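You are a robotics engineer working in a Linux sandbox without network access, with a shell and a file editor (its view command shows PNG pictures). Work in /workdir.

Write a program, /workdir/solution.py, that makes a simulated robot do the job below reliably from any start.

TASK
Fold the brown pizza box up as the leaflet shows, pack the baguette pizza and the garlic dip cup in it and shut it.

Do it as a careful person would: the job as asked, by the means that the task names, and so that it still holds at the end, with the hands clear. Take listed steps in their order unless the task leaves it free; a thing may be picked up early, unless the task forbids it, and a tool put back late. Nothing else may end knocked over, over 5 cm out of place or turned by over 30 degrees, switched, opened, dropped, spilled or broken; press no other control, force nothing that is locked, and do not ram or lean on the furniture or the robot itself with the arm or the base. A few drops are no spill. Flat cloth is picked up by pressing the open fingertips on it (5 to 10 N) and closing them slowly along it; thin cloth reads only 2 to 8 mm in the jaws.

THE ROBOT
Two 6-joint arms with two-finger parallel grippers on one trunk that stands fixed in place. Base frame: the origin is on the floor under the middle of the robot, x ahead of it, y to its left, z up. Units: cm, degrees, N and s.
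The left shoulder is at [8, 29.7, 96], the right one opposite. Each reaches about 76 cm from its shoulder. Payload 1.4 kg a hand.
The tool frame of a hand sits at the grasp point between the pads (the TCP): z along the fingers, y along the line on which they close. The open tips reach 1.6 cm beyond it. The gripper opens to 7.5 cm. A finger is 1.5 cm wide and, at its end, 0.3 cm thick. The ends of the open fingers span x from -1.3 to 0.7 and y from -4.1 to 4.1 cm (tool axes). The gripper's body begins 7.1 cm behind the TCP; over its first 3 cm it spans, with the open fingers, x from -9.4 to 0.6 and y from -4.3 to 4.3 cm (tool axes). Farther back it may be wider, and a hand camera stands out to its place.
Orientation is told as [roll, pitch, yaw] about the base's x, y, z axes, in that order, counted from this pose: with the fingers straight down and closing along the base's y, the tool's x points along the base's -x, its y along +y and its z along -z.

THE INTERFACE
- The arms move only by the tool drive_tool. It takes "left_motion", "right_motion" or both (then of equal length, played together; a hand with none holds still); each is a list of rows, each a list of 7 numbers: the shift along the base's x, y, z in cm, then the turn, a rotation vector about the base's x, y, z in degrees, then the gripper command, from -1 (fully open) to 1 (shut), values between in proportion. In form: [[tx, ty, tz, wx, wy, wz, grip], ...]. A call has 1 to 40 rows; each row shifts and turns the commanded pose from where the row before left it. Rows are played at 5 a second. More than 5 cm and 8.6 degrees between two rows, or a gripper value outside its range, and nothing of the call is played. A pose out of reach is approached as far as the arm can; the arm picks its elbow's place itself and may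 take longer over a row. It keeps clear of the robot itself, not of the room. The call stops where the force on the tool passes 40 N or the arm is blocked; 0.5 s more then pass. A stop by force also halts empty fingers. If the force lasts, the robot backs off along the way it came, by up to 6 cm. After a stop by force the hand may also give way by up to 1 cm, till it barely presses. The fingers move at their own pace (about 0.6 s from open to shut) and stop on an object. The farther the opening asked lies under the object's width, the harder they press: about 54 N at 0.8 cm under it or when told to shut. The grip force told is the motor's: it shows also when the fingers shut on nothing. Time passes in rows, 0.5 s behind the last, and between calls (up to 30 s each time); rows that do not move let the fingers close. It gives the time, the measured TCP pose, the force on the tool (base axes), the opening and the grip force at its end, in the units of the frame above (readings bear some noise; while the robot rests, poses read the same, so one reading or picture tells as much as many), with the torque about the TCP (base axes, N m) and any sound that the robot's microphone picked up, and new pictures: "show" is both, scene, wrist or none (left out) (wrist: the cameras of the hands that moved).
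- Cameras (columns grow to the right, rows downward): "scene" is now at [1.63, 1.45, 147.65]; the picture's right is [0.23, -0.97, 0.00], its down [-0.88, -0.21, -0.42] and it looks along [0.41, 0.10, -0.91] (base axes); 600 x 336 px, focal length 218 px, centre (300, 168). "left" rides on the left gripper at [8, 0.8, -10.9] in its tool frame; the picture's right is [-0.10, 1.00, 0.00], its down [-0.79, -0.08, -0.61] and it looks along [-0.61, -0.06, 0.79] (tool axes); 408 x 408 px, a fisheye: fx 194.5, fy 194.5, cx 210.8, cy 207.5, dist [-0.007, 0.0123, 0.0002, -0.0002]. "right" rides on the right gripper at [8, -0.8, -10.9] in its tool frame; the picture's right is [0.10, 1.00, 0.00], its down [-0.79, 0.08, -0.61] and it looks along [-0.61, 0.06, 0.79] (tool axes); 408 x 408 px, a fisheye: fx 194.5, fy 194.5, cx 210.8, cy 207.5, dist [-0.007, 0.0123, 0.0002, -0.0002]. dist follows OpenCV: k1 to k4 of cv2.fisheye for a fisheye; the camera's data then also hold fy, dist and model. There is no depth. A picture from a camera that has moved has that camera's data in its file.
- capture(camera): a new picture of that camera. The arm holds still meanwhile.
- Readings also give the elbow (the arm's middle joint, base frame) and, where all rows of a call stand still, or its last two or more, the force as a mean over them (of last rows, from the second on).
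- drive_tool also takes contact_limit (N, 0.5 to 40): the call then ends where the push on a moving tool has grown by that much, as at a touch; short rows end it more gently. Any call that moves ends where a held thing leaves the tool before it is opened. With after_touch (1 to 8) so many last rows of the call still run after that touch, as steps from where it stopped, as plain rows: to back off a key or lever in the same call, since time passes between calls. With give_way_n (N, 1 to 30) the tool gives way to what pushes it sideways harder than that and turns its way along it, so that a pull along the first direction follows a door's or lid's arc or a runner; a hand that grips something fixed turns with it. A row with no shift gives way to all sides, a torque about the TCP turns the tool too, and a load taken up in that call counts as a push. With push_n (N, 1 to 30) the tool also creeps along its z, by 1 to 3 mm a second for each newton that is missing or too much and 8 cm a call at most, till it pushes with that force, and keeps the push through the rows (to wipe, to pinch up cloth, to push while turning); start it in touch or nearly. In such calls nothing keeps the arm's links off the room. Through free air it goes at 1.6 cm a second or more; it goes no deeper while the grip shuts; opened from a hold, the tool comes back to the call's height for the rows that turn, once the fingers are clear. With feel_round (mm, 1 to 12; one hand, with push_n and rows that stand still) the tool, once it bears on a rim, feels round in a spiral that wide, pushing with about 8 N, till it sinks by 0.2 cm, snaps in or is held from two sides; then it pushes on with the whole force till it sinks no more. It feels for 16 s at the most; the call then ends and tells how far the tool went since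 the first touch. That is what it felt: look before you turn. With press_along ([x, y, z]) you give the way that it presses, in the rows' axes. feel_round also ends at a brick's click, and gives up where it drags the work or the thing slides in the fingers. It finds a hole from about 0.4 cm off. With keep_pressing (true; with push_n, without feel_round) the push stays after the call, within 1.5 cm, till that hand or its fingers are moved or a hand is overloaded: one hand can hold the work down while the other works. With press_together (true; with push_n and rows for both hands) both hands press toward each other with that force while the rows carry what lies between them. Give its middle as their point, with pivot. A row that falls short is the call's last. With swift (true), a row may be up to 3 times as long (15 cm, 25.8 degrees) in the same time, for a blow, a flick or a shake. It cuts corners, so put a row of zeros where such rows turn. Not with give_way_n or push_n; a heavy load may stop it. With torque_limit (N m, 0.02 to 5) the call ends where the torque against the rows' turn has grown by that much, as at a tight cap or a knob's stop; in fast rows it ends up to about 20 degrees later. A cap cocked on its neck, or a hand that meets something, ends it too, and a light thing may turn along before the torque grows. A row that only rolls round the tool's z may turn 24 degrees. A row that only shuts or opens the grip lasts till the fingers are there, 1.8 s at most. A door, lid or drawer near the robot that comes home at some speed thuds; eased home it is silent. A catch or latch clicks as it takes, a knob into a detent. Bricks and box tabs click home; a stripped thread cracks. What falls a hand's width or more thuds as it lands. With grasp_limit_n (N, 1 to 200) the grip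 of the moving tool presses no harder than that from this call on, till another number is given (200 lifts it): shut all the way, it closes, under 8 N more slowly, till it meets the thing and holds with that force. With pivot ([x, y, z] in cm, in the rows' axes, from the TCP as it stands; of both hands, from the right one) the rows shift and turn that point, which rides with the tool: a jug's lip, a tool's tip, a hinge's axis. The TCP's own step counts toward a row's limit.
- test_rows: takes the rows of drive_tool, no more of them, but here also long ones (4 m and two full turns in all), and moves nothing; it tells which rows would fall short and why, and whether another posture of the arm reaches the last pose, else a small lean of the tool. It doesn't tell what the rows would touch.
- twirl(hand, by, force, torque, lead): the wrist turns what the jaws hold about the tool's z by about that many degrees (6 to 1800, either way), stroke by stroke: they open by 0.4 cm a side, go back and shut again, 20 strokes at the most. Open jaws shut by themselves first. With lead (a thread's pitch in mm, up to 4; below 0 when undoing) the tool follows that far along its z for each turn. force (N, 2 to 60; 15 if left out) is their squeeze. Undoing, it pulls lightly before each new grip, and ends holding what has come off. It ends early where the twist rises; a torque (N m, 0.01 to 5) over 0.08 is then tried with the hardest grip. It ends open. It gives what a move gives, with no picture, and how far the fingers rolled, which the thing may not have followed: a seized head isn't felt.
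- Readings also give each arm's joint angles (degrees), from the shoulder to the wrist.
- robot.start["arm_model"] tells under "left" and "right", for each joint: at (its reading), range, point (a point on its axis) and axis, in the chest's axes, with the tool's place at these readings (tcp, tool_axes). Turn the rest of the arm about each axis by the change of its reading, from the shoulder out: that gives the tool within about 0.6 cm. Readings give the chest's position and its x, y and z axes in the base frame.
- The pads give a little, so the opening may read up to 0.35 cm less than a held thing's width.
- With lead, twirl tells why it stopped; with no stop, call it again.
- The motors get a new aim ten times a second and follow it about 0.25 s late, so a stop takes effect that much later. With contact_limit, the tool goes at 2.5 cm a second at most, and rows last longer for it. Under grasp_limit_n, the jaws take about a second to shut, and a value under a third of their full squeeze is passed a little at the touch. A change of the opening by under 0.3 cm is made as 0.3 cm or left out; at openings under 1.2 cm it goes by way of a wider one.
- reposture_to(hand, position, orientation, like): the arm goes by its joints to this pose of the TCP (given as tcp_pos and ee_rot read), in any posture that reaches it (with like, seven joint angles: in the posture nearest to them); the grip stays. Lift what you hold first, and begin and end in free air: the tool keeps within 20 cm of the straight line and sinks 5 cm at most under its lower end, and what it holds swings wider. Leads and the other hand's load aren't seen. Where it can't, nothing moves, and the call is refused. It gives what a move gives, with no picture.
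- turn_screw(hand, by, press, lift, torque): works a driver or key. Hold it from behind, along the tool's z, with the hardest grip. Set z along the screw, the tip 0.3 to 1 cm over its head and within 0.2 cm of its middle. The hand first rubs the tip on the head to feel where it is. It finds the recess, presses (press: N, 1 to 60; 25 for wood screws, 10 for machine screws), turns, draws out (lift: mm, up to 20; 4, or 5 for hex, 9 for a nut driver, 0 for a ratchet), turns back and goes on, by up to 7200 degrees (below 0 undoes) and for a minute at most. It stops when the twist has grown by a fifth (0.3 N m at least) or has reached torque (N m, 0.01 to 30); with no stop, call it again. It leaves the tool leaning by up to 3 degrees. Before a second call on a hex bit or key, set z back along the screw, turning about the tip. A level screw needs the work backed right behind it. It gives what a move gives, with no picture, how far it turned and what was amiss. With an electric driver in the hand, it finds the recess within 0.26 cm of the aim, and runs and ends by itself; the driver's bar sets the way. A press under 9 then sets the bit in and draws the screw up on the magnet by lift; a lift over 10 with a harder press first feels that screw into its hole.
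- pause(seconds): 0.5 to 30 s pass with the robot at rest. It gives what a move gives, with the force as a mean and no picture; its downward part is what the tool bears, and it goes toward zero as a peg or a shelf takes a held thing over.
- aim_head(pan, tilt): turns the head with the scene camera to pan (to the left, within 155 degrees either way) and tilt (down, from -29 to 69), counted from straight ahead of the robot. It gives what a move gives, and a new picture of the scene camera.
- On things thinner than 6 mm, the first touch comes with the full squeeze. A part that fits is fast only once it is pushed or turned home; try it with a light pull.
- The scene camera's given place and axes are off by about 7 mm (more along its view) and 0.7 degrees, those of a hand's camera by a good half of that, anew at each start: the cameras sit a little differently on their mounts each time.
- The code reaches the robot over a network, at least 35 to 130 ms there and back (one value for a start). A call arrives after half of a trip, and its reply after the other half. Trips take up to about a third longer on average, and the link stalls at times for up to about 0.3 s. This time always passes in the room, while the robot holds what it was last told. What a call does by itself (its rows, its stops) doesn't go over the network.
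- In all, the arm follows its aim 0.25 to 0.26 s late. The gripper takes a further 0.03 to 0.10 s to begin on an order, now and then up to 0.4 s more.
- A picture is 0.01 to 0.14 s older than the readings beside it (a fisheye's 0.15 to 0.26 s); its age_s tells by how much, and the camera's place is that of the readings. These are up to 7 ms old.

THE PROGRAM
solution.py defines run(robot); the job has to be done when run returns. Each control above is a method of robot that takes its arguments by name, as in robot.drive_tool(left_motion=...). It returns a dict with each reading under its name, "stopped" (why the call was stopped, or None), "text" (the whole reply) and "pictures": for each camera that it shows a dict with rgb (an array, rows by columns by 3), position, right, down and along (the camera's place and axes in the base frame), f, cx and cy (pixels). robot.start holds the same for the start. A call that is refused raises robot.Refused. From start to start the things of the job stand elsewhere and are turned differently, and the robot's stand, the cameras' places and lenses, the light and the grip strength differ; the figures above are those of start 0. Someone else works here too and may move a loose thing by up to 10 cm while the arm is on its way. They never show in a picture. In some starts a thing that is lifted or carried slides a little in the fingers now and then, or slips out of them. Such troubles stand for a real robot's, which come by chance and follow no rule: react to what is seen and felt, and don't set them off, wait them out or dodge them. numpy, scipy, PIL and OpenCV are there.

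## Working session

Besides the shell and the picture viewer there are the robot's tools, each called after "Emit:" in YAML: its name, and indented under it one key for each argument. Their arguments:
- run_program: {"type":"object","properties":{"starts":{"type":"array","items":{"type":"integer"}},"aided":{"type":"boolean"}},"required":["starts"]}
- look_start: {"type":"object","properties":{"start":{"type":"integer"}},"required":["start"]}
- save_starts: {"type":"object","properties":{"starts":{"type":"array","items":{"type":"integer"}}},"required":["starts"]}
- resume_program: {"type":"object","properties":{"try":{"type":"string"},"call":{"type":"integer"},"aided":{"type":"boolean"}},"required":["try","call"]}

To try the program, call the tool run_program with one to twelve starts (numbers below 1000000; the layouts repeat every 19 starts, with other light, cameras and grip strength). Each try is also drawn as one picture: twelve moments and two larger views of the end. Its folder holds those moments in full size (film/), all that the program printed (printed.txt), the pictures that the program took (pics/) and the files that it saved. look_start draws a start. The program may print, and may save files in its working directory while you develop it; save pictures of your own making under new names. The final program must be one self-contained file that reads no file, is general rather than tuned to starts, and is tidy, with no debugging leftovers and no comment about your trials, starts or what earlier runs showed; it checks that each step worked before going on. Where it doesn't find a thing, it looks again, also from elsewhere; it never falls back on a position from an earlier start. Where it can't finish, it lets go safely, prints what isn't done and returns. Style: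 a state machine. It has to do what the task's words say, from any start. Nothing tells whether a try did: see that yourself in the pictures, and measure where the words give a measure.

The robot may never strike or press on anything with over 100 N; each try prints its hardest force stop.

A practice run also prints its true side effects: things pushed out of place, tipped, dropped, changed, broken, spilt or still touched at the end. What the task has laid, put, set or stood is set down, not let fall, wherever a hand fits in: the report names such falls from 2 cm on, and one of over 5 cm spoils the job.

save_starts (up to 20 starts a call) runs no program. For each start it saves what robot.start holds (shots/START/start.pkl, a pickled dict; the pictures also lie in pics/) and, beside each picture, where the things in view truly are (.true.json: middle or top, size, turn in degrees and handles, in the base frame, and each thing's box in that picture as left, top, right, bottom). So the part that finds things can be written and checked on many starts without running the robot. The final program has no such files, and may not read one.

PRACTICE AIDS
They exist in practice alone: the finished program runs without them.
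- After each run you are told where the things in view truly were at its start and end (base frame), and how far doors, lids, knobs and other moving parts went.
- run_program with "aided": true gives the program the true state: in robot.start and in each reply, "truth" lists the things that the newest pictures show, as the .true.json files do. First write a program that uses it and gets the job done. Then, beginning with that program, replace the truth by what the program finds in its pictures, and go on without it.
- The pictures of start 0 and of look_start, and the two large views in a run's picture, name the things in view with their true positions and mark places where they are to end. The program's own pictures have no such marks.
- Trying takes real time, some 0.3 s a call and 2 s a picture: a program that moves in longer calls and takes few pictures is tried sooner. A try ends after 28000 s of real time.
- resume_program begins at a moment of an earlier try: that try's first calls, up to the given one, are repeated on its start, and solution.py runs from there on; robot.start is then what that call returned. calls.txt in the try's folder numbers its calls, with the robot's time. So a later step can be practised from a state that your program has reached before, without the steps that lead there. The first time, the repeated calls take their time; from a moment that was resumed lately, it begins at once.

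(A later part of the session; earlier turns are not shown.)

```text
truly, at the end (base frame, cm): brown pizza box middle [42.3, 7.5, 74.1], turned 5.0 degrees; baguette pizza middle [42.9, -18.7, 75.3], turned 151.0 degrees; brown pizza box inside top [42.3, 7.6, 74.3], turned 5.0 degrees; garlic dip cup middle [59.8, -13.9, 75.4], turned -13.0 degrees; brown pizza box right front ear middle [54.5, -3.4, 74.1], turned to -0.0 degrees (shut 90.0, open 0.0); brown pizza box right side middle [53.5, 8.4, 74.1], turned to 0.0 degrees (shut 90.0, open 0.0); brown pizza box front wall middle [43.4, -4.2, 74.1], turned to -0.0 degrees (shut 90.0, open 0.0); brown pizza box wall top middle [43.6, -6.7, 74.1], turned to 0.0 degrees (shut 90.0, open 0.0); brown pizza box inner wall middle [43.8, -9.1, 74.1], turned to 0.0 degrees (shut 90.0, open 0.0); brown pizza box right back ear middle [52.5, 20.1, 74.1], turned to 0.0 degrees (shut 90.0, open 0.0); brown pizza box left front ear middle [32.2, -5.4, 74.1], turned to -0.0 degrees (shut 90.0, open 0.0); brown pizza box back wall middle [41.3, 19.2, 74.1], turned to -0.0 degrees (shut 90.0, open 0.0); brown pizza box left side middle [31.2, 6.5, 74.1], turned to 0.0 degrees (shut 90.0, open 0.0); leaflet middle [81.3, 17.7, 87.3], turned -70.0 degrees; brown pizza box left back ear middle [30.2, 18.1, 74.1], turned to 0.0 degrees (shut 90.0, open 0.0); brown pizza box right lid wing middle [50.6, 31.5, 74.1], turned to 0.0 degrees (shut 90.0, open 0.0)
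truly, parts that move: brown pizza box left side turns from 90 (shut) to 0 (open) degrees: 0 at the start, 0 to 0 on the way, 0 at the end; brown pizza box left back ear turns from 90 (shut) to 0 (open) degrees: 0 at the start, 0 to 0 on the way, 0 at the end; brown pizza box back wall turns from 90 (shut) to 0 (open) degrees: -0 at the start, -0 to -0 on the way, -0 at the end; brown pizza box left front ear turns from 90 (shut) to 0 (open) degrees: -0 at the start, -0 to -0 on the way, -0 at the end; brown pizza box inner wall turns from 90 (shut) to 0 (open) degrees: 0 at the start, 0 to 0 on the way, 0 at the end; brown pizza box left lid wing turns from 90 (shut) to 0 (open) degrees: 0 at the start, 0 to 0 on the way, 0 at the end; brown pizza box wall top turns from 90 (shut) to 0 (open) degrees: 0 at the start, 0 to 0 on the way, 0 at the end; brown pizza box front wall turns from 90 (shut) to 0 (open) degrees: -0 at the start, -0 to -0 on the way, -0 at the end

start 1106: the program ran to its end; ended at 98 s after 40 calls; force stops 0; side effects: none; picture: runs/111_start1106/film.png
truly, at the start (base frame, cm): brown pizza box middle [43.2, 31.5, 74.1], turned 9.0 degrees; baguette pizza middle [40.6, -1.4, 75.3], turned 18.0 degrees; brown pizza box inside top [43.1, 31.7, 74.3], turned 9.0 degrees; garlic dip cup middle [59.2, -0.4, 75.4], turned -167.0 degrees; brown pizza box left side middle [32.1, 29.7, 74.1], turned to 0.0 degrees (shut 90.0, open 0.0); brown pizza box left front ear middle [34.1, 17.9, 74.1], turned to -0.0 degrees (shut 90.0, open 0.0); brown pizza box left back ear middle [30.2, 41.2, 74.1], turned to 0.0 degrees (shut 90.0, open 0.0); brown pizza box front wall middle [45.1, 20.0, 74.1], turned to -0.0 degrees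 (shut 90.0, open 0.0); brown pizza box wall top middle [45.5, 17.5, 74.1], turned to 0.0 degrees (shut 90.0, open 0.0); brown pizza box back wall middle [41.2, 43.1, 74.1], turned to -0.0 degrees (shut 90.0, open 0.0); brown pizza box inner wall middle [45.9, 15.1, 74.1], turned to 0.0 degrees (shut 90.0, open 0.0); brown pizza box right side middle [54.2, 33.4, 74.1], turned to 0.0 degrees (shut 90.0, open 0.0); brown pizza box left lid wing middle [29.2, 52.8, 74.1], turned to 0.0 degrees (shut 90.0, open 0.0); brown pizza box right front ear middle [56.2, 21.6, 74.1], turned to -0.0 degrees (shut 90.0, open 0.0); brown pizza box right back ear middle [52.3, 44.9, 74.1], turned to 0.0 degrees (shut 90.0, open 0.0); brown pizza box lid middle [39.4, 54.2, 74.1], turned to 0.0 degrees (shut 90.0, open 0.0)
truly, at the end (base frame, cm): brown pizza box middle [43.2, 31.5, 74.1], turned 9.0 degrees; baguette pizza middle [40.6, -1.4, 75.3], turned 18.0 degrees; brown pizza box inside top [43.1, 31.7, 74.3], turned 9.0 degrees; garlic dip cup middle [59.2, -0.4, 75.4], turned -167.0 degrees; brown pizza box inner wall middle [45.9, 15.1, 74.1], turned to 0.0 degrees (shut 90.0, open 0.0); brown pizza box wall top middle [45.5, 17.5, 74.1], turned to 0.0 degrees (shut 90.0, open 0.0); brown pizza box left lid wing middle [29.2, 52.8, 74.1], turned to 0.0 degrees (shut 90.0, open 0.0); brown pizza box right front ear middle [56.2, 21.6, 74.1], turned to -0.0 degrees (shut 90.0, open 0.0); brown pizza box front wall middle [45.1, 20.0, 74.1], turned to -0.0 degrees (shut 90.0, open 0.0); brown pizza box left back ear middle [30.2, 41.2, 74.1], turned to 0.0 degrees (shut 90.0, open 0.0); brown pizza box lid middle [39.4, 54.2, 74.1], turned to 0.0 degrees (shut 90.0, open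 0.0); brown pizza box back wall middle [41.2, 43.1, 74.1], turned to -0.0 degrees (shut 90.0, open 0.0); brown pizza box left front ear middle [34.1, 17.9, 74.1], turned to -0.0 degrees (shut 90.0, open 0.0); brown pizza box lid flap middle [37.6, 64.8, 74.1], turned to 0.0 degrees (shut 90.0, open 0.0); brown pizza box left side middle [32.1, 29.7, 74.1], turned to 0.0 degrees (shut 90.0, open 0.0); leaflet middle [69.7, 32.3, 87.3], turned -95.0 degrees
truly, parts that move: brown pizza box left side turns from 90 (shut) to 0 (open) degrees: 0 at the start, 0 to 0 on the way, 0 at the end; brown pizza box left front ear turns from 90 (shut) to 0 (open) degrees: -0 at the start, -0 to -0 on the way, -0 at the end; brown pizza box left back ear turns from 90 (shut) to 0 (open) degrees: 0 at the start, 0 to 0 on the way, 0 at the end; brown pizza box front wall turns from 90 (shut) to 0 (open) degrees: -0 at the start, -0 to -0 on the way, -0 at the end; brown pizza box wall top turns from 90 (shut) to 0 (open) degrees: 0 at the start, 0 to 0 on the way, 0 at the end; brown pizza box back wall turns from 90 (shut) to 0 (open) degrees: -0 at the start, -0 to -0 on the way, -0 at the end; brown pizza box inner wall turns from 90 (shut) to 0 (open) degrees: 0 at the start, 0 to 0 on the way, 0 at the end; brown pizza box right side turns from 90 (shut) to 0 (open) degrees: 0 at the start, 0 to 0 on the way, 0 at the end

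start 1108: the program ran to its end; ended at 106 s after 42 calls; force stops 0; side effects: none; picture: runs/111_start1108/film.png
truly, at the start (base frame, cm): brown pizza box middle [42.2, 22.4, 74.1], turned 25.0 degrees; baguette pizza middle [37.0, -10.4, 75.3], turned 50.0 degrees; brown pizza box inside top [42.1, 22.6, 74.3], turned 25.0 degrees; garlic dip cup middle [60.4, -10.5, 75.4], turned -176.0 degrees; brown pizza box left back ear middle [27.1, 28.3, 74.1], turned to 0.0 degrees (shut 90.0, open 0.0); brown pizza box left side middle [32.0, 17.7, 74.1], turned to 0.0 degrees (shut 90.0, open 0.0); brown pizza box back wall middle [37.2, 33.0, 74.1], turned to -0.0 degrees (shut 90.0, open 0.0); brown pizza box left lid wing middle [23.1, 39.2, 74.1], turned to 0.0 degrees (shut 90.0, open 0.0); brown pizza box lid middle [32.6, 43.2, 74.1], turned to 0.0 degrees (shut 90.0, open 0.0); brown pizza box left front ear middle [37.0, 6.9, 74.1], turned to 0.0 degrees (shut 90.0, open 0.0); brown pizza box right back ear middle [47.4, 37.7, 74.1], turned to 0.0 degrees (shut 90.0, open 0.0); brown pizza box front wall middle [47.1, 11.7, 74.1], turned to -0.0 degrees (shut 90.0, open 0.0); brown pizza box right side middle [52.3, 27.1, 74.1], turned to 0.0 degrees (shut 90.0, open 0.0); brown pizza box wall top middle [48.1, 9.5, 74.1], turned to 0.0 degrees (shut 90.0, open 0.0); brown pizza box right lid wing middle [41.8, 47.8, 74.1], turned to 0.0 degrees (shut 90.0, open 0.0); brown pizza box inner wall middle [49.1, 7.3, 74.1], turned to 0.0 degrees (shut 90.0, open 0.0)
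truly, at the end (base frame, cm): brown pizza box middle [42.2, 22.4, 74.1], turned 25.0 degrees; baguette pizza middle [37.0, -10.4, 75.3], turned 50.0 degrees; brown pizza box inside top [42.1, 22.6, 74.3], turned 25.0 degrees; garlic dip cup middle [60.4, -10.5, 75.4], turned -176.0 degrees; brown pizza box inner wall middle [49.1, 7.3, 74.1], turned to 0.0 degrees (shut 90.0, open 0.0); brown pizza box wall top middle [48.1, 9.5, 74.1], turned to 0.0 degrees (shut 90.0, open 0.0); brown pizza box lid flap middle [28.0, 53.0, 74.1], turned to 0.0 degrees (shut 90.0, open 0.0); brown pizza box left lid wing middle [23.1, 39.2, 74.1], turned to 0.0 degrees (shut 90.0, open 0.0); brown pizza box lid middle [32.6, 43.2, 74.1], turned to 0.0 degrees (shut 90.0, open 0.0); brown pizza box front wall middle [47.1, 11.7, 74.1], turned to -0.0 degrees (shut 90.0, open 0.0); brown pizza box left front ear middle [37.0, 6.9, 74.1], turned to 0.0 degrees (shut 90.0, open 0.0); brown pizza box right front ear middle [57.3, 16.3, 74.1], turned to -0.0 degrees (shut 90.0, open 0.0); brown pizza box right lid wing middle [41.8, 47.8, 74.1], turned to 0.0 degrees (shut 90.0, open 0.0); leaflet middle [72.7, 18.2, 87.3], turned -78.0 degrees; brown pizza box left back ear middle [27.1, 28.3, 74.1], turned to 0.0 degrees (shut 90.0, open 0.0); brown pizza box back wall middle [37.2, 33.0, 74.1], turned to -0.0 degrees (shut 90.0, open 0.0)
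truly, parts that move: brown pizza box left back ear turns from 90 (shut) to 0 (open) degrees: 0 at the start, 0 to 0 on the way, 0 at the end; brown pizza box left side turns from 90 (shut) to 0 (open) degrees: 0 at the start, 0 to 0 on the way, 0 at the end; brown pizza box back wall turns from 90 (shut) to 0 (open) degrees: -0 at the start, -0 to -0 on the way, -0 at the end; brown pizza box left lid wing turns from 90 (shut) to 0 (open) degrees: 0 at the start, 0 to 0 on the way, 0 at the end; brown pizza box lid turns from 90 (shut) to 0 (open) degrees: 0 at the start, 0 to 0 on the way, 0 at the end; brown pizza box left front ear turns from 90 (shut) to 0 (open) degrees: 0 at the start, 0 to 0 on the way, 0 at the end; brown pizza box right back ear turns from 90 (shut) to 0 (open) degrees: 0 at the start, 0 to 0 on the way, 0 at the end; brown pizza box front wall turns from 90 (shut) to 0 (open) degrees: -0 at the start, -0 to -0 on the way, -0 at the end

start 1059: the program ran to its end; ended at 88 s after 40 calls; force stops 0; side effects: none; picture: runs/111_start1059/film.png
truly, at the start (base frame, cm): brown pizza box middle [42.3, 7.5, 74.1], turned 5.0 degrees; baguette pizza middle [42.9, -18.7, 75.3], turned 151.0 degrees; brown pizza box inside top [42.3, 7.6, 74.3], turned 5.0 degrees; garlic dip cup middle [59.8, -13.9, 75.4], turned -13.0 degrees; brown pizza box lid flap middle [39.4, 41.0, 74.1], turned to 0.0 degrees (shut 90.0, open 0.0); brown pizza box inner wall middle [43.8, -9.1, 74.1], turned to 0.0 degrees (shut 90.0, open 0.0); brown pizza box left front ear middle [32.2, -5.4, 74.1], turned to -0.0 degrees (shut 90.0, open 0.0); brown pizza box wall top middle [43.6, -6.7, 74.1], turned to 0.0 degrees (shut 90.0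, open 0.0); brown pizza box front wall middle [43.4, -4.2, 74.1], turned to -0.0 degrees (shut 90.0, open 0.0); brown pizza box lid middle [40.4, 30.3, 74.1], turned to 0.0 degrees (shut 90.0, open 0.0); brown pizza box left lid wing middle [30.1, 29.7, 74.1], turned to 0.0 degrees (shut 90.0, open 0.0); brown pizza box right lid wing middle [50.6, 31.5, 74.1], turned to 0.0 degrees (shut 90.0, open 0.0); brown pizza box right front ear middle [54.5, -3.4, 74.1], turned to -0.0 degrees (shut 90.0, open 0.0); brown pizza box left side middle [31.2, 6.5, 74.1], turned to 0.0 degrees (shut 90.0, open 0.0); brown pizza box back wall middle [41.3, 19.2, 74.1], turned to -0.0 degrees (shut 90.0, open 0.0); brown pizza box left back ear middle [30.2, 18.1, 74.1], turned to 0.0 degrees (shut 90.0, open 0.0)
truly, at the end (base frame, cm): brown pizza box middle [42.3, 7.5, 74.1], turned 5.0 degrees; baguette pizza middle [42.9, -18.7, 75.3], turned 151.0 degrees; brown pizza box inside top [42.3, 7.6, 74.3], turned 5.0 degrees; garlic dip cup middle [59.8, -13.9, 75.4], turned -13.0 degrees; brown pizza box right front ear middle [54.5, -3.4, 74.1], turned to -0.0 degrees (shut 90.0, open 0.0); brown pizza box right side middle [53.5, 8.4, 74.1], turned to 0.0 degrees (shut 90.0, open 0.0); brown pizza box front wall middle [43.4, -4.2, 74.1], turned to -0.0 degrees (shut 90.0, open 0.0); brown pizza box wall top middle [43.6, -6.7, 74.1], turned to 0.0 degrees (shut 90.0, open 0.0); brown pizza box inner wall middle [43.8, -9.1, 74.1], turned to 0.0 degrees (shut 90.0, open 0.0); brown pizza box right back ear middle [52.5, 20.1, 74.1], turned to 0.0 degrees (shut 90.0, open 0.0); brown pizza box left front ear middle [32.2, -5.4, 74.1], turned to -0.0 degrees (shut 90.0,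 open 0.0); brown pizza box back wall middle [41.3, 19.2, 74.1], turned to -0.0 degrees (shut 90.0, open 0.0); brown pizza box left side middle [31.2, 6.5, 74.1], turned to 0.0 degrees (shut 90.0, open 0.0); leaflet middle [81.3, 17.7, 87.3], turned -70.0 degrees; brown pizza box left back ear middle [30.2, 18.1, 74.1], turned to 0.0 degrees (shut 90.0, open 0.0); brown pizza box right lid wing middle [50.6, 31.5, 74.1], turned to 0.0 degrees (shut 90.0, open 0.0)
truly, parts that move: brown pizza box lid flap turns from 90 (shut) to 0 (open) degrees: 0 at the start, 0 to 0 on the way, 0 at the end; brown pizza box inner wall turns from 90 (shut) to 0 (open) degrees: 0 at the start, 0 to 0 on the way, 0 at the end; brown pizza box left front ear turns from 90 (shut) to 0 (open) degrees: -0 at the start, -0 to -0 on the way, -0 at the end; brown pizza box wall top turns from 90 (shut) to 0 (open) degrees: 0 at the start, 0 to 0 on the way, 0 at the end; brown pizza box front wall turns from 90 (shut) to 0 (open) degrees: -0 at the start, -0 to -0 on the way, -0 at the end; brown pizza box lid turns from 90 (shut) to 0 (open) degrees: 0 at the start, 0 to 0 on the way, 0 at the end; brown pizza box left lid wing turns from 90 (shut) to 0 (open) degrees: 0 at the start, 0 to 0 on the way, 0 at the end; brown pizza box right lid wing turns from 90 (shut) to 0 (open) degrees: 0 at the start, 0 to 0 on the way, 0 at the end

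start 1070: the program ran to its end; ended at 105 s after 42 calls; force stops 0; side effects: none; picture: runs/111_start1070/film.png
truly, at the start (base frame, cm): brown pizza box middle [42.1, 22.4, 74.1], turned 25.0 degrees; baguette pizza middle [37.0, -10.3, 75.3], turned 50.0 degrees; brown pizza box inside top [42.1, 22.6, 74.3], turned 25.0 degrees; garlic dip cup middle [60.5, -10.5, 75.4], turned -176.0 degrees; brown pizza box left side middle [32.0, 17.7, 74.1], turned to 0.0 degrees (shut 90.0, open 0.0); brown pizza box left back ear middle [27.1, 28.3, 74.1], turned to 0.0 degrees (shut 90.0, open 0.0); brown pizza box left front ear middle [37.0, 6.9, 74.1], turned to 0.0 degrees (shut 90.0, open 0.0); brown pizza box back wall middle [37.2, 33.1, 74.1], turned to -0.0 degrees (shut 90.0, open 0.0); brown pizza box front wall middle [47.1, 11.8, 74.1], turned to -0.0 degrees (shut 90.0, open 0.0); brown pizza box wall top middle [48.1, 9.5, 74.1], turned to 0.0 degrees (shut 90.0, open 0.0); brown pizza box inner wall middle [49.1, 7.3, 74.1], turned to 0.0 degrees (shut 90.0, open 0.0); brown pizza box right side middle [52.3, 27.1, 74.1], turned to 0.0 degrees (shut 90.0, open 0.0); brown pizza box right back ear middle [47.4, 37.7, 74.1], turned to 0.0 degrees (shut 90.0, open 0.0); brown pizza box left lid wing middle [23.1, 39.2, 74.1], turned to 0.0 degrees (shut 90.0, open 0.0); brown pizza box right front ear middle [57.3, 16.3, 74.1], turned to -0.0 degrees (shut 90.0, open 0.0); brown pizza box lid middle [32.5, 43.2, 74.1], turned to 0.0 degrees (shut 90.0, open 0.0)
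truly, at the end (base frame, cm): brown pizza box middle [42.1, 22.4, 74.1], turned 25.0 degrees; baguette pizza middle [37.0, -10.3, 75.3], turned 50.0 degrees; brown pizza box inside top [42.1, 22.6, 74.3], turned 25.0 degrees; garlic dip cup middle [60.5, -10.5, 75.4], turned -176.0 degrees; brown pizza box inner wall middle [49.1, 7.3, 74.1], turned to 0.0 degrees (shut 90.0, open 0.0); brown pizza box lid flap middle [28.0, 53.0, 74.1], turned to 0.0 degrees (shut 90.0, open 0.0); brown pizza box wall top middle [48.1, 9.5, 74.1], turned to 0.0 degrees (shut 90.0, open 0.0); brown pizza box left lid wing middle [23.1, 39.2, 74.1], turned to 0.0 degrees (shut 90.0, open 0.0); brown pizza box lid middle [32.5, 43.2, 74.1], turned to 0.0 degrees (shut 90.0, open 0.0); brown pizza box front wall middle [47.1, 11.8, 74.1], turned to -0.0 degrees (shut 90.0, open 0.0); brown pizza box left front ear middle [37.0, 6.9, 74.1], turned to 0.0 degrees (shut 90.0, open 0.0); brown pizza box right front ear middle [57.3, 16.3, 74.1], turned to -0.0 degrees (shut 90.0, open 0.0); brown pizza box right lid wing middle [41.7, 47.8, 74.1], turned to 0.0 degrees (shut 90.0, open 0.0); brown pizza box left back ear middle [27.1, 28.3, 74.1], turned to 0.0 degrees (shut 90.0, open 0.0); brown pizza box back wall middle [37.2, 33.1, 74.1], turned to -0.0 degrees (shut 90.0, open 0.0); leaflet middle [72.7, 18.2, 87.3], turned -78.0 degrees
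truly, parts that move: brown pizza box left side turns from 90 (shut) to 0 (open) degrees: 0 at the start, 0 to 0 on the way, 0 at the end; brown pizza box left back ear turns from 90 (shut) to 0 (open) degrees: 0 at the start, 0 to 0 on the way, 0 at the end; brown pizza box left front ear turns from 90 (shut) to 0 (open) degrees: 0 at the start, 0 to 0 on the way, 0 at the end; brown pizza box back wall turns from 90 (shut) to 0 (open) degrees: -0 at the start, -0 to -0 on the way, -0 at the end; brown pizza box front wall turns from 90 (shut) to 0 (open) degrees: -0 at the start, -0 to -0 on the way, -0 at the end; brown pizza box wall top turns from 90 (shut) to 0 (open) degrees: 0 at the start, 0 to 0 on the way, 0 at the end; brown pizza box inner wall turns from 90 (shut) to 0 (open) degrees: 0 at the start, 0 to 0 on the way, 0 at the end; brown pizza box right side turns from 90 (shut) to 0 (open) degrees: 0 at the start, 0 to 0 on the way, 0 at the end

start 1089: the program ran to its end; ended at 108 s after 42 calls; force stops 0; side effects: none; picture: runs/111_start1089/film.png
truly, at the start (base frame, cm): brown pizza box middle [42.1, 22.4, 74.1], turned 25.0 degrees; baguette pizza middle [37.0, -10.3, 75.3], turned 50.0 degrees; brown pizza box inside top [42.1, 22.6, 74.3], turned 25.0 degrees; garlic dip cup middle [60.5, -10.5, 75.4], turned -176.0 degrees; brown pizza box left back ear middle [27.1, 28.3, 74.1], turned to 0.0 degrees (shut 90.0, open 0.0); brown pizza box left side middle [32.0, 17.7, 74.1], turned to 0.0 degrees (shut 90.0, open 0.0); brown pizza box back wall middle [37.2, 33.1, 74.1], turned to -0.0 degrees (shut 90.0, open 0.0); brown pizza box left lid wing middle [23.1, 39.2, 74.1], turned to 0.0 degrees (shut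 90.0, open 0.0); brown pizza box left front ear middle [37.0, 6.9, 74.1], turned to 0.0 degrees (shut 90.0, open 0.0); brown pizza box lid middle [32.5, 43.2, 74.1], turned to 0.0 degrees (shut 90.0, open 0.0); brown pizza box front wall middle [47.1, 11.8, 74.1], turned to -0.0 degrees (shut 90.0, open 0.0); brown pizza box right back ear middle [47.4, 37.7, 74.1], turned to 0.0 degrees (shut 90.0, open 0.0); brown pizza box right side middle [52.3, 27.1, 74.1], turned to 0.0 degrees (shut 90.0, open 0.0); brown pizza box wall top middle [48.1, 9.5, 74.1], turned to 0.0 degrees (shut 90.0, open 0.0); brown pizza box inner wall middle [49.1, 7.3, 74.1], turned to 0.0 degrees (shut 90.0, open 0.0); brown pizza box right lid wing middle [41.7, 47.8, 74.1], turned to 0.0 degrees (shut 90.0, open 0.0)
truly, at the end (base frame, cm): brown pizza box middle [42.1, 22.4, 74.1], turned 25.0 degrees; baguette pizza middle [37.0, -10.3, 75.3], turned 50.0 degrees; brown pizza box inside top [42.1, 22.6, 74.3], turned 25.0 degrees; garlic dip cup middle [60.5, -10.5, 75.4], turned -176.0 degrees; brown pizza box inner wall middle [49.1, 7.3, 74.1], turned to 0.0 degrees (shut 90.0, open 0.0); brown pizza box lid flap middle [28.0, 53.0, 74.1], turned to 0.0 degrees (shut 90.0, open 0.0); brown pizza box wall top middle [48.1, 9.5, 74.1], turned to 0.0 degrees (shut 90.0, open 0.0); brown pizza box left lid wing middle [23.1, 39.2, 74.1], turned to 0.0 degrees (shut 90.0, open 0.0); brown pizza box lid middle [32.5, 43.2, 74.1], turned to 0.0 degrees (shut 90.0, open 0.0); brown pizza box front wall middle [47.1, 11.8, 74.1], turned to -0.0 degrees (shut 90.0, open 0.0); brown pizza box left front ear middle [37.0, 6.9, 74.1], turned to 0.0 degrees (shut 90.0, open 0.0); brown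 pizza box right front ear middle [57.3, 16.3, 74.1], turned to -0.0 degrees (shut 90.0, open 0.0); brown pizza box right lid wing middle [41.7, 47.8, 74.1], turned to 0.0 degrees (shut 90.0, open 0.0); leaflet middle [72.7, 18.2, 87.3], turned -78.0 degrees; brown pizza box left back ear middle [27.1, 28.3, 74.1], turned to 0.0 degrees (shut 90.0, open 0.0); brown pizza box back wall middle [37.2, 33.1, 74.1], turned to -0.0 degrees (shut 90.0, open 0.0)
truly, parts that move: brown pizza box left back ear turns from 90 (shut) to 0 (open) degrees: 0 at the start, 0 to 0 on the way, 0 at the end; brown pizza box left side turns from 90 (shut) to 0 (open) degrees: 0 at the start, 0 to 0 on the way, 0 at the end; brown pizza box back wall turns from 90 (shut) to 0 (open) degrees: -0 at the start, -0 to -0 on the way, -0 at the end; brown pizza box left lid wing turns from 90 (shut) to 0 (open) degrees: 0 at the start, 0 to 0 on the way, 0 at the end; brown pizza box left front ear turns from 90 (shut) to 0 (open) degrees: 0 at the start, 0 to 0 on the way, 0 at the end; brown pizza box lid turns from 90 (shut) to 0 (open) degrees: 0 at the start, 0 to 0 on the way, 0 at the end; brown pizza box front wall turns from 90 (shut) to 0 (open) degrees: -0 at the start, -0 to -0 on the way, -0 at the end; brown pizza box right back ear turns from 90 (shut) to 0 (open) degrees: 0 at the start, 0 to 0 on the way, 0 at the end

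start 1128: the program ran to its end; ended at 110 s after 42 calls; force stops 0; side effects: none; picture: runs/111_start1128/film.png
truly, at the start (base frame, cm): brown pizza box middle [40.7, 20.2, 74.1], turned 25.0 degrees; baguette pizza middle [38.6, -3.0, 75.3], turned 3.0 degrees; brown pizza box inside top [40.6, 20.4, 74.3], turned 25.0 degrees; garlic dip cup middle [39.2, -15.0, 75.4], turned -1.0 degrees; brown pizza box back wall middle [35.8, 30.9, 74.1], turned to -0.0 degrees (shut 90.0, open 0.0); brown pizza box left side middle [30.5, 15.5, 74.1], turned to 0.0 degrees (shut 90.0, open 0.0); brown pizza box left back ear middle [25.6, 26.1, 74.1], turned to 0.0 degrees (shut 90.0, open 0.0); brown pizza box right side middle [50.9, 24.9, 74.1], turned to 0.0 degrees (shut 90.0, open 0.0); brown pizza box right back ear middle [46.0, 35.5, 74.1], turned to 0.0 degrees (shut 90.0, open 0.0); brown pizza box front wall middle [45.6, 9.6, 74.1], turned to -0.0 degrees (shut 90.0, open 0.0); brown pizza box lid middle [31.1, 41.0, 74.1], turned to 0.0 degrees (shut 90.0, open 0.0); brown pizza box left lid wing middle [21.6, 37.0, 74.1], turned to 0.0 degrees (shut 90.0, open 0.0); brown pizza box left front ear middle [35.5, 4.7, 74.1], turned to -0.0 degrees (shut 90.0, open 0.0); brown pizza box wall top middle [46.6, 7.3, 74.1], turned to 0.0 degrees (shut 90.0, open 0.0); brown pizza box right lid wing middle [40.3, 45.6, 74.1], turned to 0.0 degrees (shut 90.0, open 0.0); brown pizza box inner wall middle [47.6, 5.1, 74.1], turned to 0.0 degrees (shut 90.0, open 0.0)
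truly, at the end (base frame, cm): brown pizza box middle [40.7, 20.2, 74.1], turned 25.0 degrees; baguette pizza middle [38.6, -3.0, 75.3], turned 3.0 degrees; brown pizza box inside top [40.6, 20.4, 74.3], turned 25.0 degrees; garlic dip cup middle [39.2, -15.0, 75.4], turned -1.0 degrees; brown pizza box inner wall middle [47.6, 5.1, 74.1], turned to 0.0 degrees (shut 90.0, open 0.0); brown pizza box left front ear middle [35.5, 4.7, 74.1], turned to -0.0 degrees (shut 90.0, open 0.0); brown pizza box wall top middle [46.6, 7.3, 74.1], turned to 0.0 degrees (shut 90.0, open 0.0); brown pizza box lid flap middle [26.6, 50.8, 74.1], turned to 0.0 degrees (shut 90.0, open 0.0); brown pizza box front wall middle [45.6, 9.6, 74.1], turned to -0.0 degrees (shut 90.0, open 0.0); brown pizza box lid middle [31.1, 41.0, 74.1], turned to 0.0 degrees (shut 90.0, open 0.0); brown pizza box left lid wing middle [21.6, 37.0, 74.1], turned to 0.0 degrees (shut 90.0, open 0.0); brown pizza box right lid wing middle [40.3, 45.6, 74.1], turned to 0.0 degrees (shut 90.0, open 0.0); brown pizza box right front ear middle [55.8, 14.0, 74.1], turned to -0.0 degrees (shut 90.0, open 0.0); brown pizza box back wall middle [35.8, 30.9, 74.1], turned to -0.0 degrees (shut 90.0, open 0.0); brown pizza box left back ear middle [25.6, 26.1, 74.1], turned to 0.0 degrees (shut 90.0, open 0.0); brown pizza box left side middle [30.5, 15.5, 74.1], turned to 0.0 degrees (shut 90.0, open 0.0)
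truly, parts that move: brown pizza box back wall turns from 90 (shut) to 0 (open) degrees: -0 at the start, -0 to -0 on the way, -0 at the end; brown pizza box left side turns from 90 (shut) to 0 (open) degrees: 0 at the start, 0 to 0 on the way, 0 at the end; brown pizza box left back ear turns from 90 (shut) to 0 (open) degrees: 0 at the start, 0 to 0 on the way, 0 at the end; brown pizza box right side turns from 90 (shut) to 0 (open) degrees: 0 at the start, 0 to 0 on the way, 0 at the end; brown pizza box right back ear turns from 90 (shut) to 0 (open) degrees: 0 at the start, 0 to 0 on the way, 0 at the end; brown pizza box front wall turns from 90 (shut) to 0 (open) degrees: -0 at the start, -0 to -0 on the way, -0 at the end; brown pizza box lid turns from 90 (shut) to 0 (open) degrees: 0 at the start, 0 to 0 on the way, 0 at the end; brown pizza box left lid wing turns from 90 (shut) to 0 (open) degrees: 0 at the start, 0 to 0 on the way, 0 at the end
```

```bash
cd /workdir && ls && wc -l src/*.py && cat mk.sh && cat x1.py && cat final.py
```

```text
L
M
S
W
cal.pkl
cal1.py
cal2.py
cal3.py
cal4.py
crop.py
dev.py
devkit.py
e.py
e1.py
ed.py
errors.pkl
expo.py
final.py
fmap.py
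fmap2.py
foodtest.py
fuzz.py
g.py
kin.py
lib.py
mk.sh
mock.py
mock2.py
model.py
off.py
old
pics
plan
plan_dev.py
r.py
runs
same.py
sheet.py
shots
solution.py
src
st.py
start0
t.py
t2.py
unused.py
view
vis_dev.py
x.py
x1.py
x2.py
x3.py
    77 src/a_head.py
   241 src/b_arm.py
   154 src/c_box.py
   381 src/d_sight.py
   120 src/e_bench.py
   251 src/f_moves.py
   114 src/g_fold.py
    66 src/h_ears.py
   103 src/i_front.py
   230 src/j_lid.py
    53 src/k_food.py
   116 src/l_layout.py
   349 src/m_work.py
   366 src/n_folder.py
   148 src/p_job.py
  2769 total
#!/bin/sh
cat src/*.py devkit.py "$@" > solution.py && python3 -c "import solution"
def run(robot):
    global VERBOSE
    VERBOSE=True
    job=go(robot,'make_room')
    print('FOOD',list(job.scene.food),'edges',job.scene.front_edge,job.scene.right_edge)
    for pan,tilt in HEAD_VIEWS[1:]+((10,69),(10,40)):
        job.body.aim_head(pan,tilt); job.look('scene')
    for n,N in (('baguette','baguette pizza'),('cup','garlic dip cup')):
        t=SPY.T[N]; p=frame(turn(Z,t['yaw']*(n!='cup')),[*t['centre'][:2],job.scene.table])
        job.scene.food[n]=p
    for n in FOOD:
        for h in HANDS:
            try:
                sights=[(-Z,0)]+[(slanted(a,s),s/80) for a in range(-90,91,45) for s in (20,40)]
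                if job.view([h],job.scene.food[n][:3,3],25,sights): job.see_food(h,n)
            except Setback as e: print(e)
import glob,re
s=''.join(open(f).read() for f in sorted(glob.glob('src/*.py')))
s=re.sub(r'\n+(# -{20,} [^\n]*)\n+(?=def |class )',r'\n\n\n\1\n\n\n',s)
s=re.sub(r'\n+(# -{20,} [^\n]*)\n+(?=[^\ndc])',r'\n\n\n\1\n\n',s)
open('solution.py','w').write(s)
print(len(s.split('\n')),'lines; longest',max(map(len,s.split('\n'))))
```

```bash
cd /workdir && python3 final.py && diff solution.py old/solution_102.py && echo same; cat src/e_bench.py
```

```text
2780 lines; longest 120
same


# ---------------------------------------------------------------- finding the food, the table's edges and the clutter

class TopView:
    """A picture redrawn on a level plane; rows run along the base's x and columns along its y."""

    def __init__(self, sight, shot, level, low, high, cell):
        self.low, self.cell, self.camera = np.array(low, float), cell, sight.camera(shot)
        x, y = np.mgrid[low[0]:high[0]:cell, low[1]:high[1]:cell]
        self.points = np.stack([x, y, np.full(x.shape, level)], -1)
        self.pixels = shot.view.project(self.camera, self.points)

    def of(self, image):
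        return np.float32(sample(np.float32(image), self.pixels))

    def spot(self, row, column):
        return self.low + self.cell * np.array([row, column])

    def hidden(self, balls, margin):
        near = self.points[::4, ::4]
        hidden = behind(balls, self.camera[:3, 3], near.reshape(-1, 3), margin).reshape(near.shape[:2])
        return np.kron(hidden, np.ones((4, 4), bool))[:self.points.shape[0], :self.points.shape[1]]


def food_colour(view, name):
    """How much each pixel looks like this food, from 0 to 1."""
    red, blue = view.tint[..., 0], view.tint[..., 2]
    if name == 'cup':
        return np.clip((np.minimum(red + .07, blue) - .04) / .07, 0, 1)
    return np.clip(np.maximum((red - .2) / .1, (-blue - .32) / .08), 0, 1)


def food_template(food, yaw, cell, slant):
    """Positive over the food as seen at this slant, negative in a band round it; the positive part sums to 1."""
    n = int((food.length / 2 + 2) / cell)
    outside = np.inf
    for rise in np.linspace(*food.coloured, 3) - np.mean(food.coloured):
        x, y = np.mgrid[-n:n + 1, -n:n + 1] * cell - rise * slant[:, None, None]
        along, across = x * cos(yaw) + y * sin(yaw), y * cos(yaw) - x * sin(yaw)
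        beyond = np.maximum(abs(along) - (food.length - food.width) / 2, 0)
        outside = np.minimum(outside, np.hypot(beyond, across) - food.width / 2)
    template = np.clip(-(outside + .15) / .6, -1, 1) * np.clip((1.2 - outside) / .3, 0, 1)
    return np.float32(template / template[template > 0].sum())


def find_food(sight, shot, name, foot, near=None):
    """The pose of this food with its foot at that height, if the picture shows it, turned most like the pose `near`."""
    food, level = FOOD[name], foot + np.mean(FOOD[name].coloured)
    colour = food_colour(shot.view, name) * shot.view.clear
    low, high = ((15, -50), (85, 70)) if near is None else (near[:2, 3] - 22, near[:2, 3] + 22)
    yaw, slant = 0., np.zeros(2)
    for cell, turns in ((.4, np.arange(0, 180, 6.)), (.12, np.arange(-7.5, 8, 1.5))):
        top = TopView(sight, shot, level, low, high, cell)
        image, yaws = top.of(2 * colour - shot.view.clear), yaw + turns * (food.length > food.width)
        templates = [food_template(food, each, cell, slant) for each in np.unique(yaws)]
        scores = np.array([cv2.filter2D(image, -1, template, borderType=cv2.BORDER_CONSTANT) for template in templates])
        k, *best = np.unravel_index(scores.argmax(), scores.shape)
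        yaw, spot = yaws[k], top.spot(*best)
        slant = (spot - top.camera[:2, 3]) / (top.camera[2, 3] - level)
        low, high = spot - food.length / 2 - 3, spot + food.length / 2 + 3
    filled = cv2.filter2D(top.of(colour), -1, np.maximum(food_template(food, yaw, cell, slant), 0))[tuple(best)]
    if near is not None:
        before = atan(near[1, 0], near[0, 0])
        yaw = before + ((yaw - before + 90) % 180 - 90) * (food.length > food.width)
    return frame(turn(Z, yaw), [*spot, foot]) if filled > .5 and scores.max() > .55 else None


def first_line(steps, usable, start, default):
    """Going down the rows from `start`, the first one along which a brightness step runs."""
    strength = np.array([np.percentile(row[ok], 40) if ok.sum() > 25 else 0 for row, ok in zip(abs(steps), usable)])
    for row in range(start, 2, -1):
        if strength[row] > max(.012, 5 * np.median(abs(steps[usable]))):
            return row - 3 + np.argmax(strength[row - 3:row + 1])
    return max(default, 0)


def fence(points, eye, standing):
    """Spots along the rectangle round these points whose near or right side fits them best."""
    R = min((turn(Z, yaw)[:2, :2] for yaw in range(-30, 31, 2)),
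            key=lambda axes: min((points @ axes).mean(0) - (points @ axes).min(0)))
    points, eye = points @ R, eye @ R
    if standing:  # its upper parts only seem to lie far behind its foot
        depth = .65 * points[:, :1].min() + .35 * points[:, :1]
        points = eye + (points - eye) * (depth - eye[0]) / (points[:, :1] - eye[0])
    (x0, y0), (x1, y1) = points.min(0), points.max(0) + [10 * standing, 0]
    return np.array([point for point, _ in _along_rim([(x0, y0), (x1, y0), (x1, y1), (x0, y1)], 3, 0)]) @ R.T


def map_bench(sight, shot):
    """Finds the table's front and right edges, and puts spheres round the other things on it."""
    scene, view, cell = sight.scene, shot.view, .5
    top = TopView(sight, shot, scene.table, (14, -50), (88, 80), cell)
    x, y = top.points[..., 0], top.points[..., 1]
    on_box = cv2.dilate(np.uint8(panel_at(place(inverse(scene.box), top.points)) >= 0), np.ones((9, 9)))
    bare = (on_box == 0) & ~top.hidden(shot.hiding, 1) & (top.of(view.inside) > .9)
    for ball in scene.food_balls():
        bare &= np.hypot(x - ball[0] - .7, y - ball[1]) > ball[3] + 3.2
    light = blur(top.of(view.light), .8)
    rightmost = min([scene.box[1, 3] - 12] + [pose[1, 3] - 1 for pose in scene.food.values()])
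    row, column = np.int32(([scene.box[0, 3] - 4, rightmost] - top.low) / cell)
    right = first_line(np.gradient(light, axis=1).T, (bare & (x > x[row, 0]) & (x < 75)).T, column, column - 4)
    front = first_line(np.gradient(light, axis=0), bare & (y > y[0, right]) & (y < 60), row, row - 14)
    scene.front_edge, scene.right_edge = top.spot(front, right)

    bare &= (x > scene.front_edge + 5) & (y > scene.right_edge + 3)
    marks, printed = bare & (top.of(view.busy) > .05), bare & (top.of(view.card) > .6)
    count, things = cv2.connectedComponents(cv2.dilate(np.uint8(marks), np.ones((25, 25))))
    balls = [NOTHING]
    for k in range(1, count):
        thing = marks & (things == k)
        if thing.sum() * cell ** 2 > 20:
            # The leaflet has brown drawings, stands at the back and leans away.
            standing = (printed & (things == k)).sum() * cell ** 2 > 20 and np.percentile(x[thing], 10) > 48
            spots = fence(top.points[thing][:, :2], top.camera[:2, 3], standing)
            for height in np.arange(1, 28 if standing else 5, 3.):
                level_and_radius = np.tile([scene.table + height, 2.5], (len(spots), 1))
                balls.append(np.c_[spots + [.45 * height * standing, 0], level_and_radius])
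    scene.clutter = np.vstack(balls)
    scene.clutter = scene.clutter[scene.clutter[:, 0] < 80]
```

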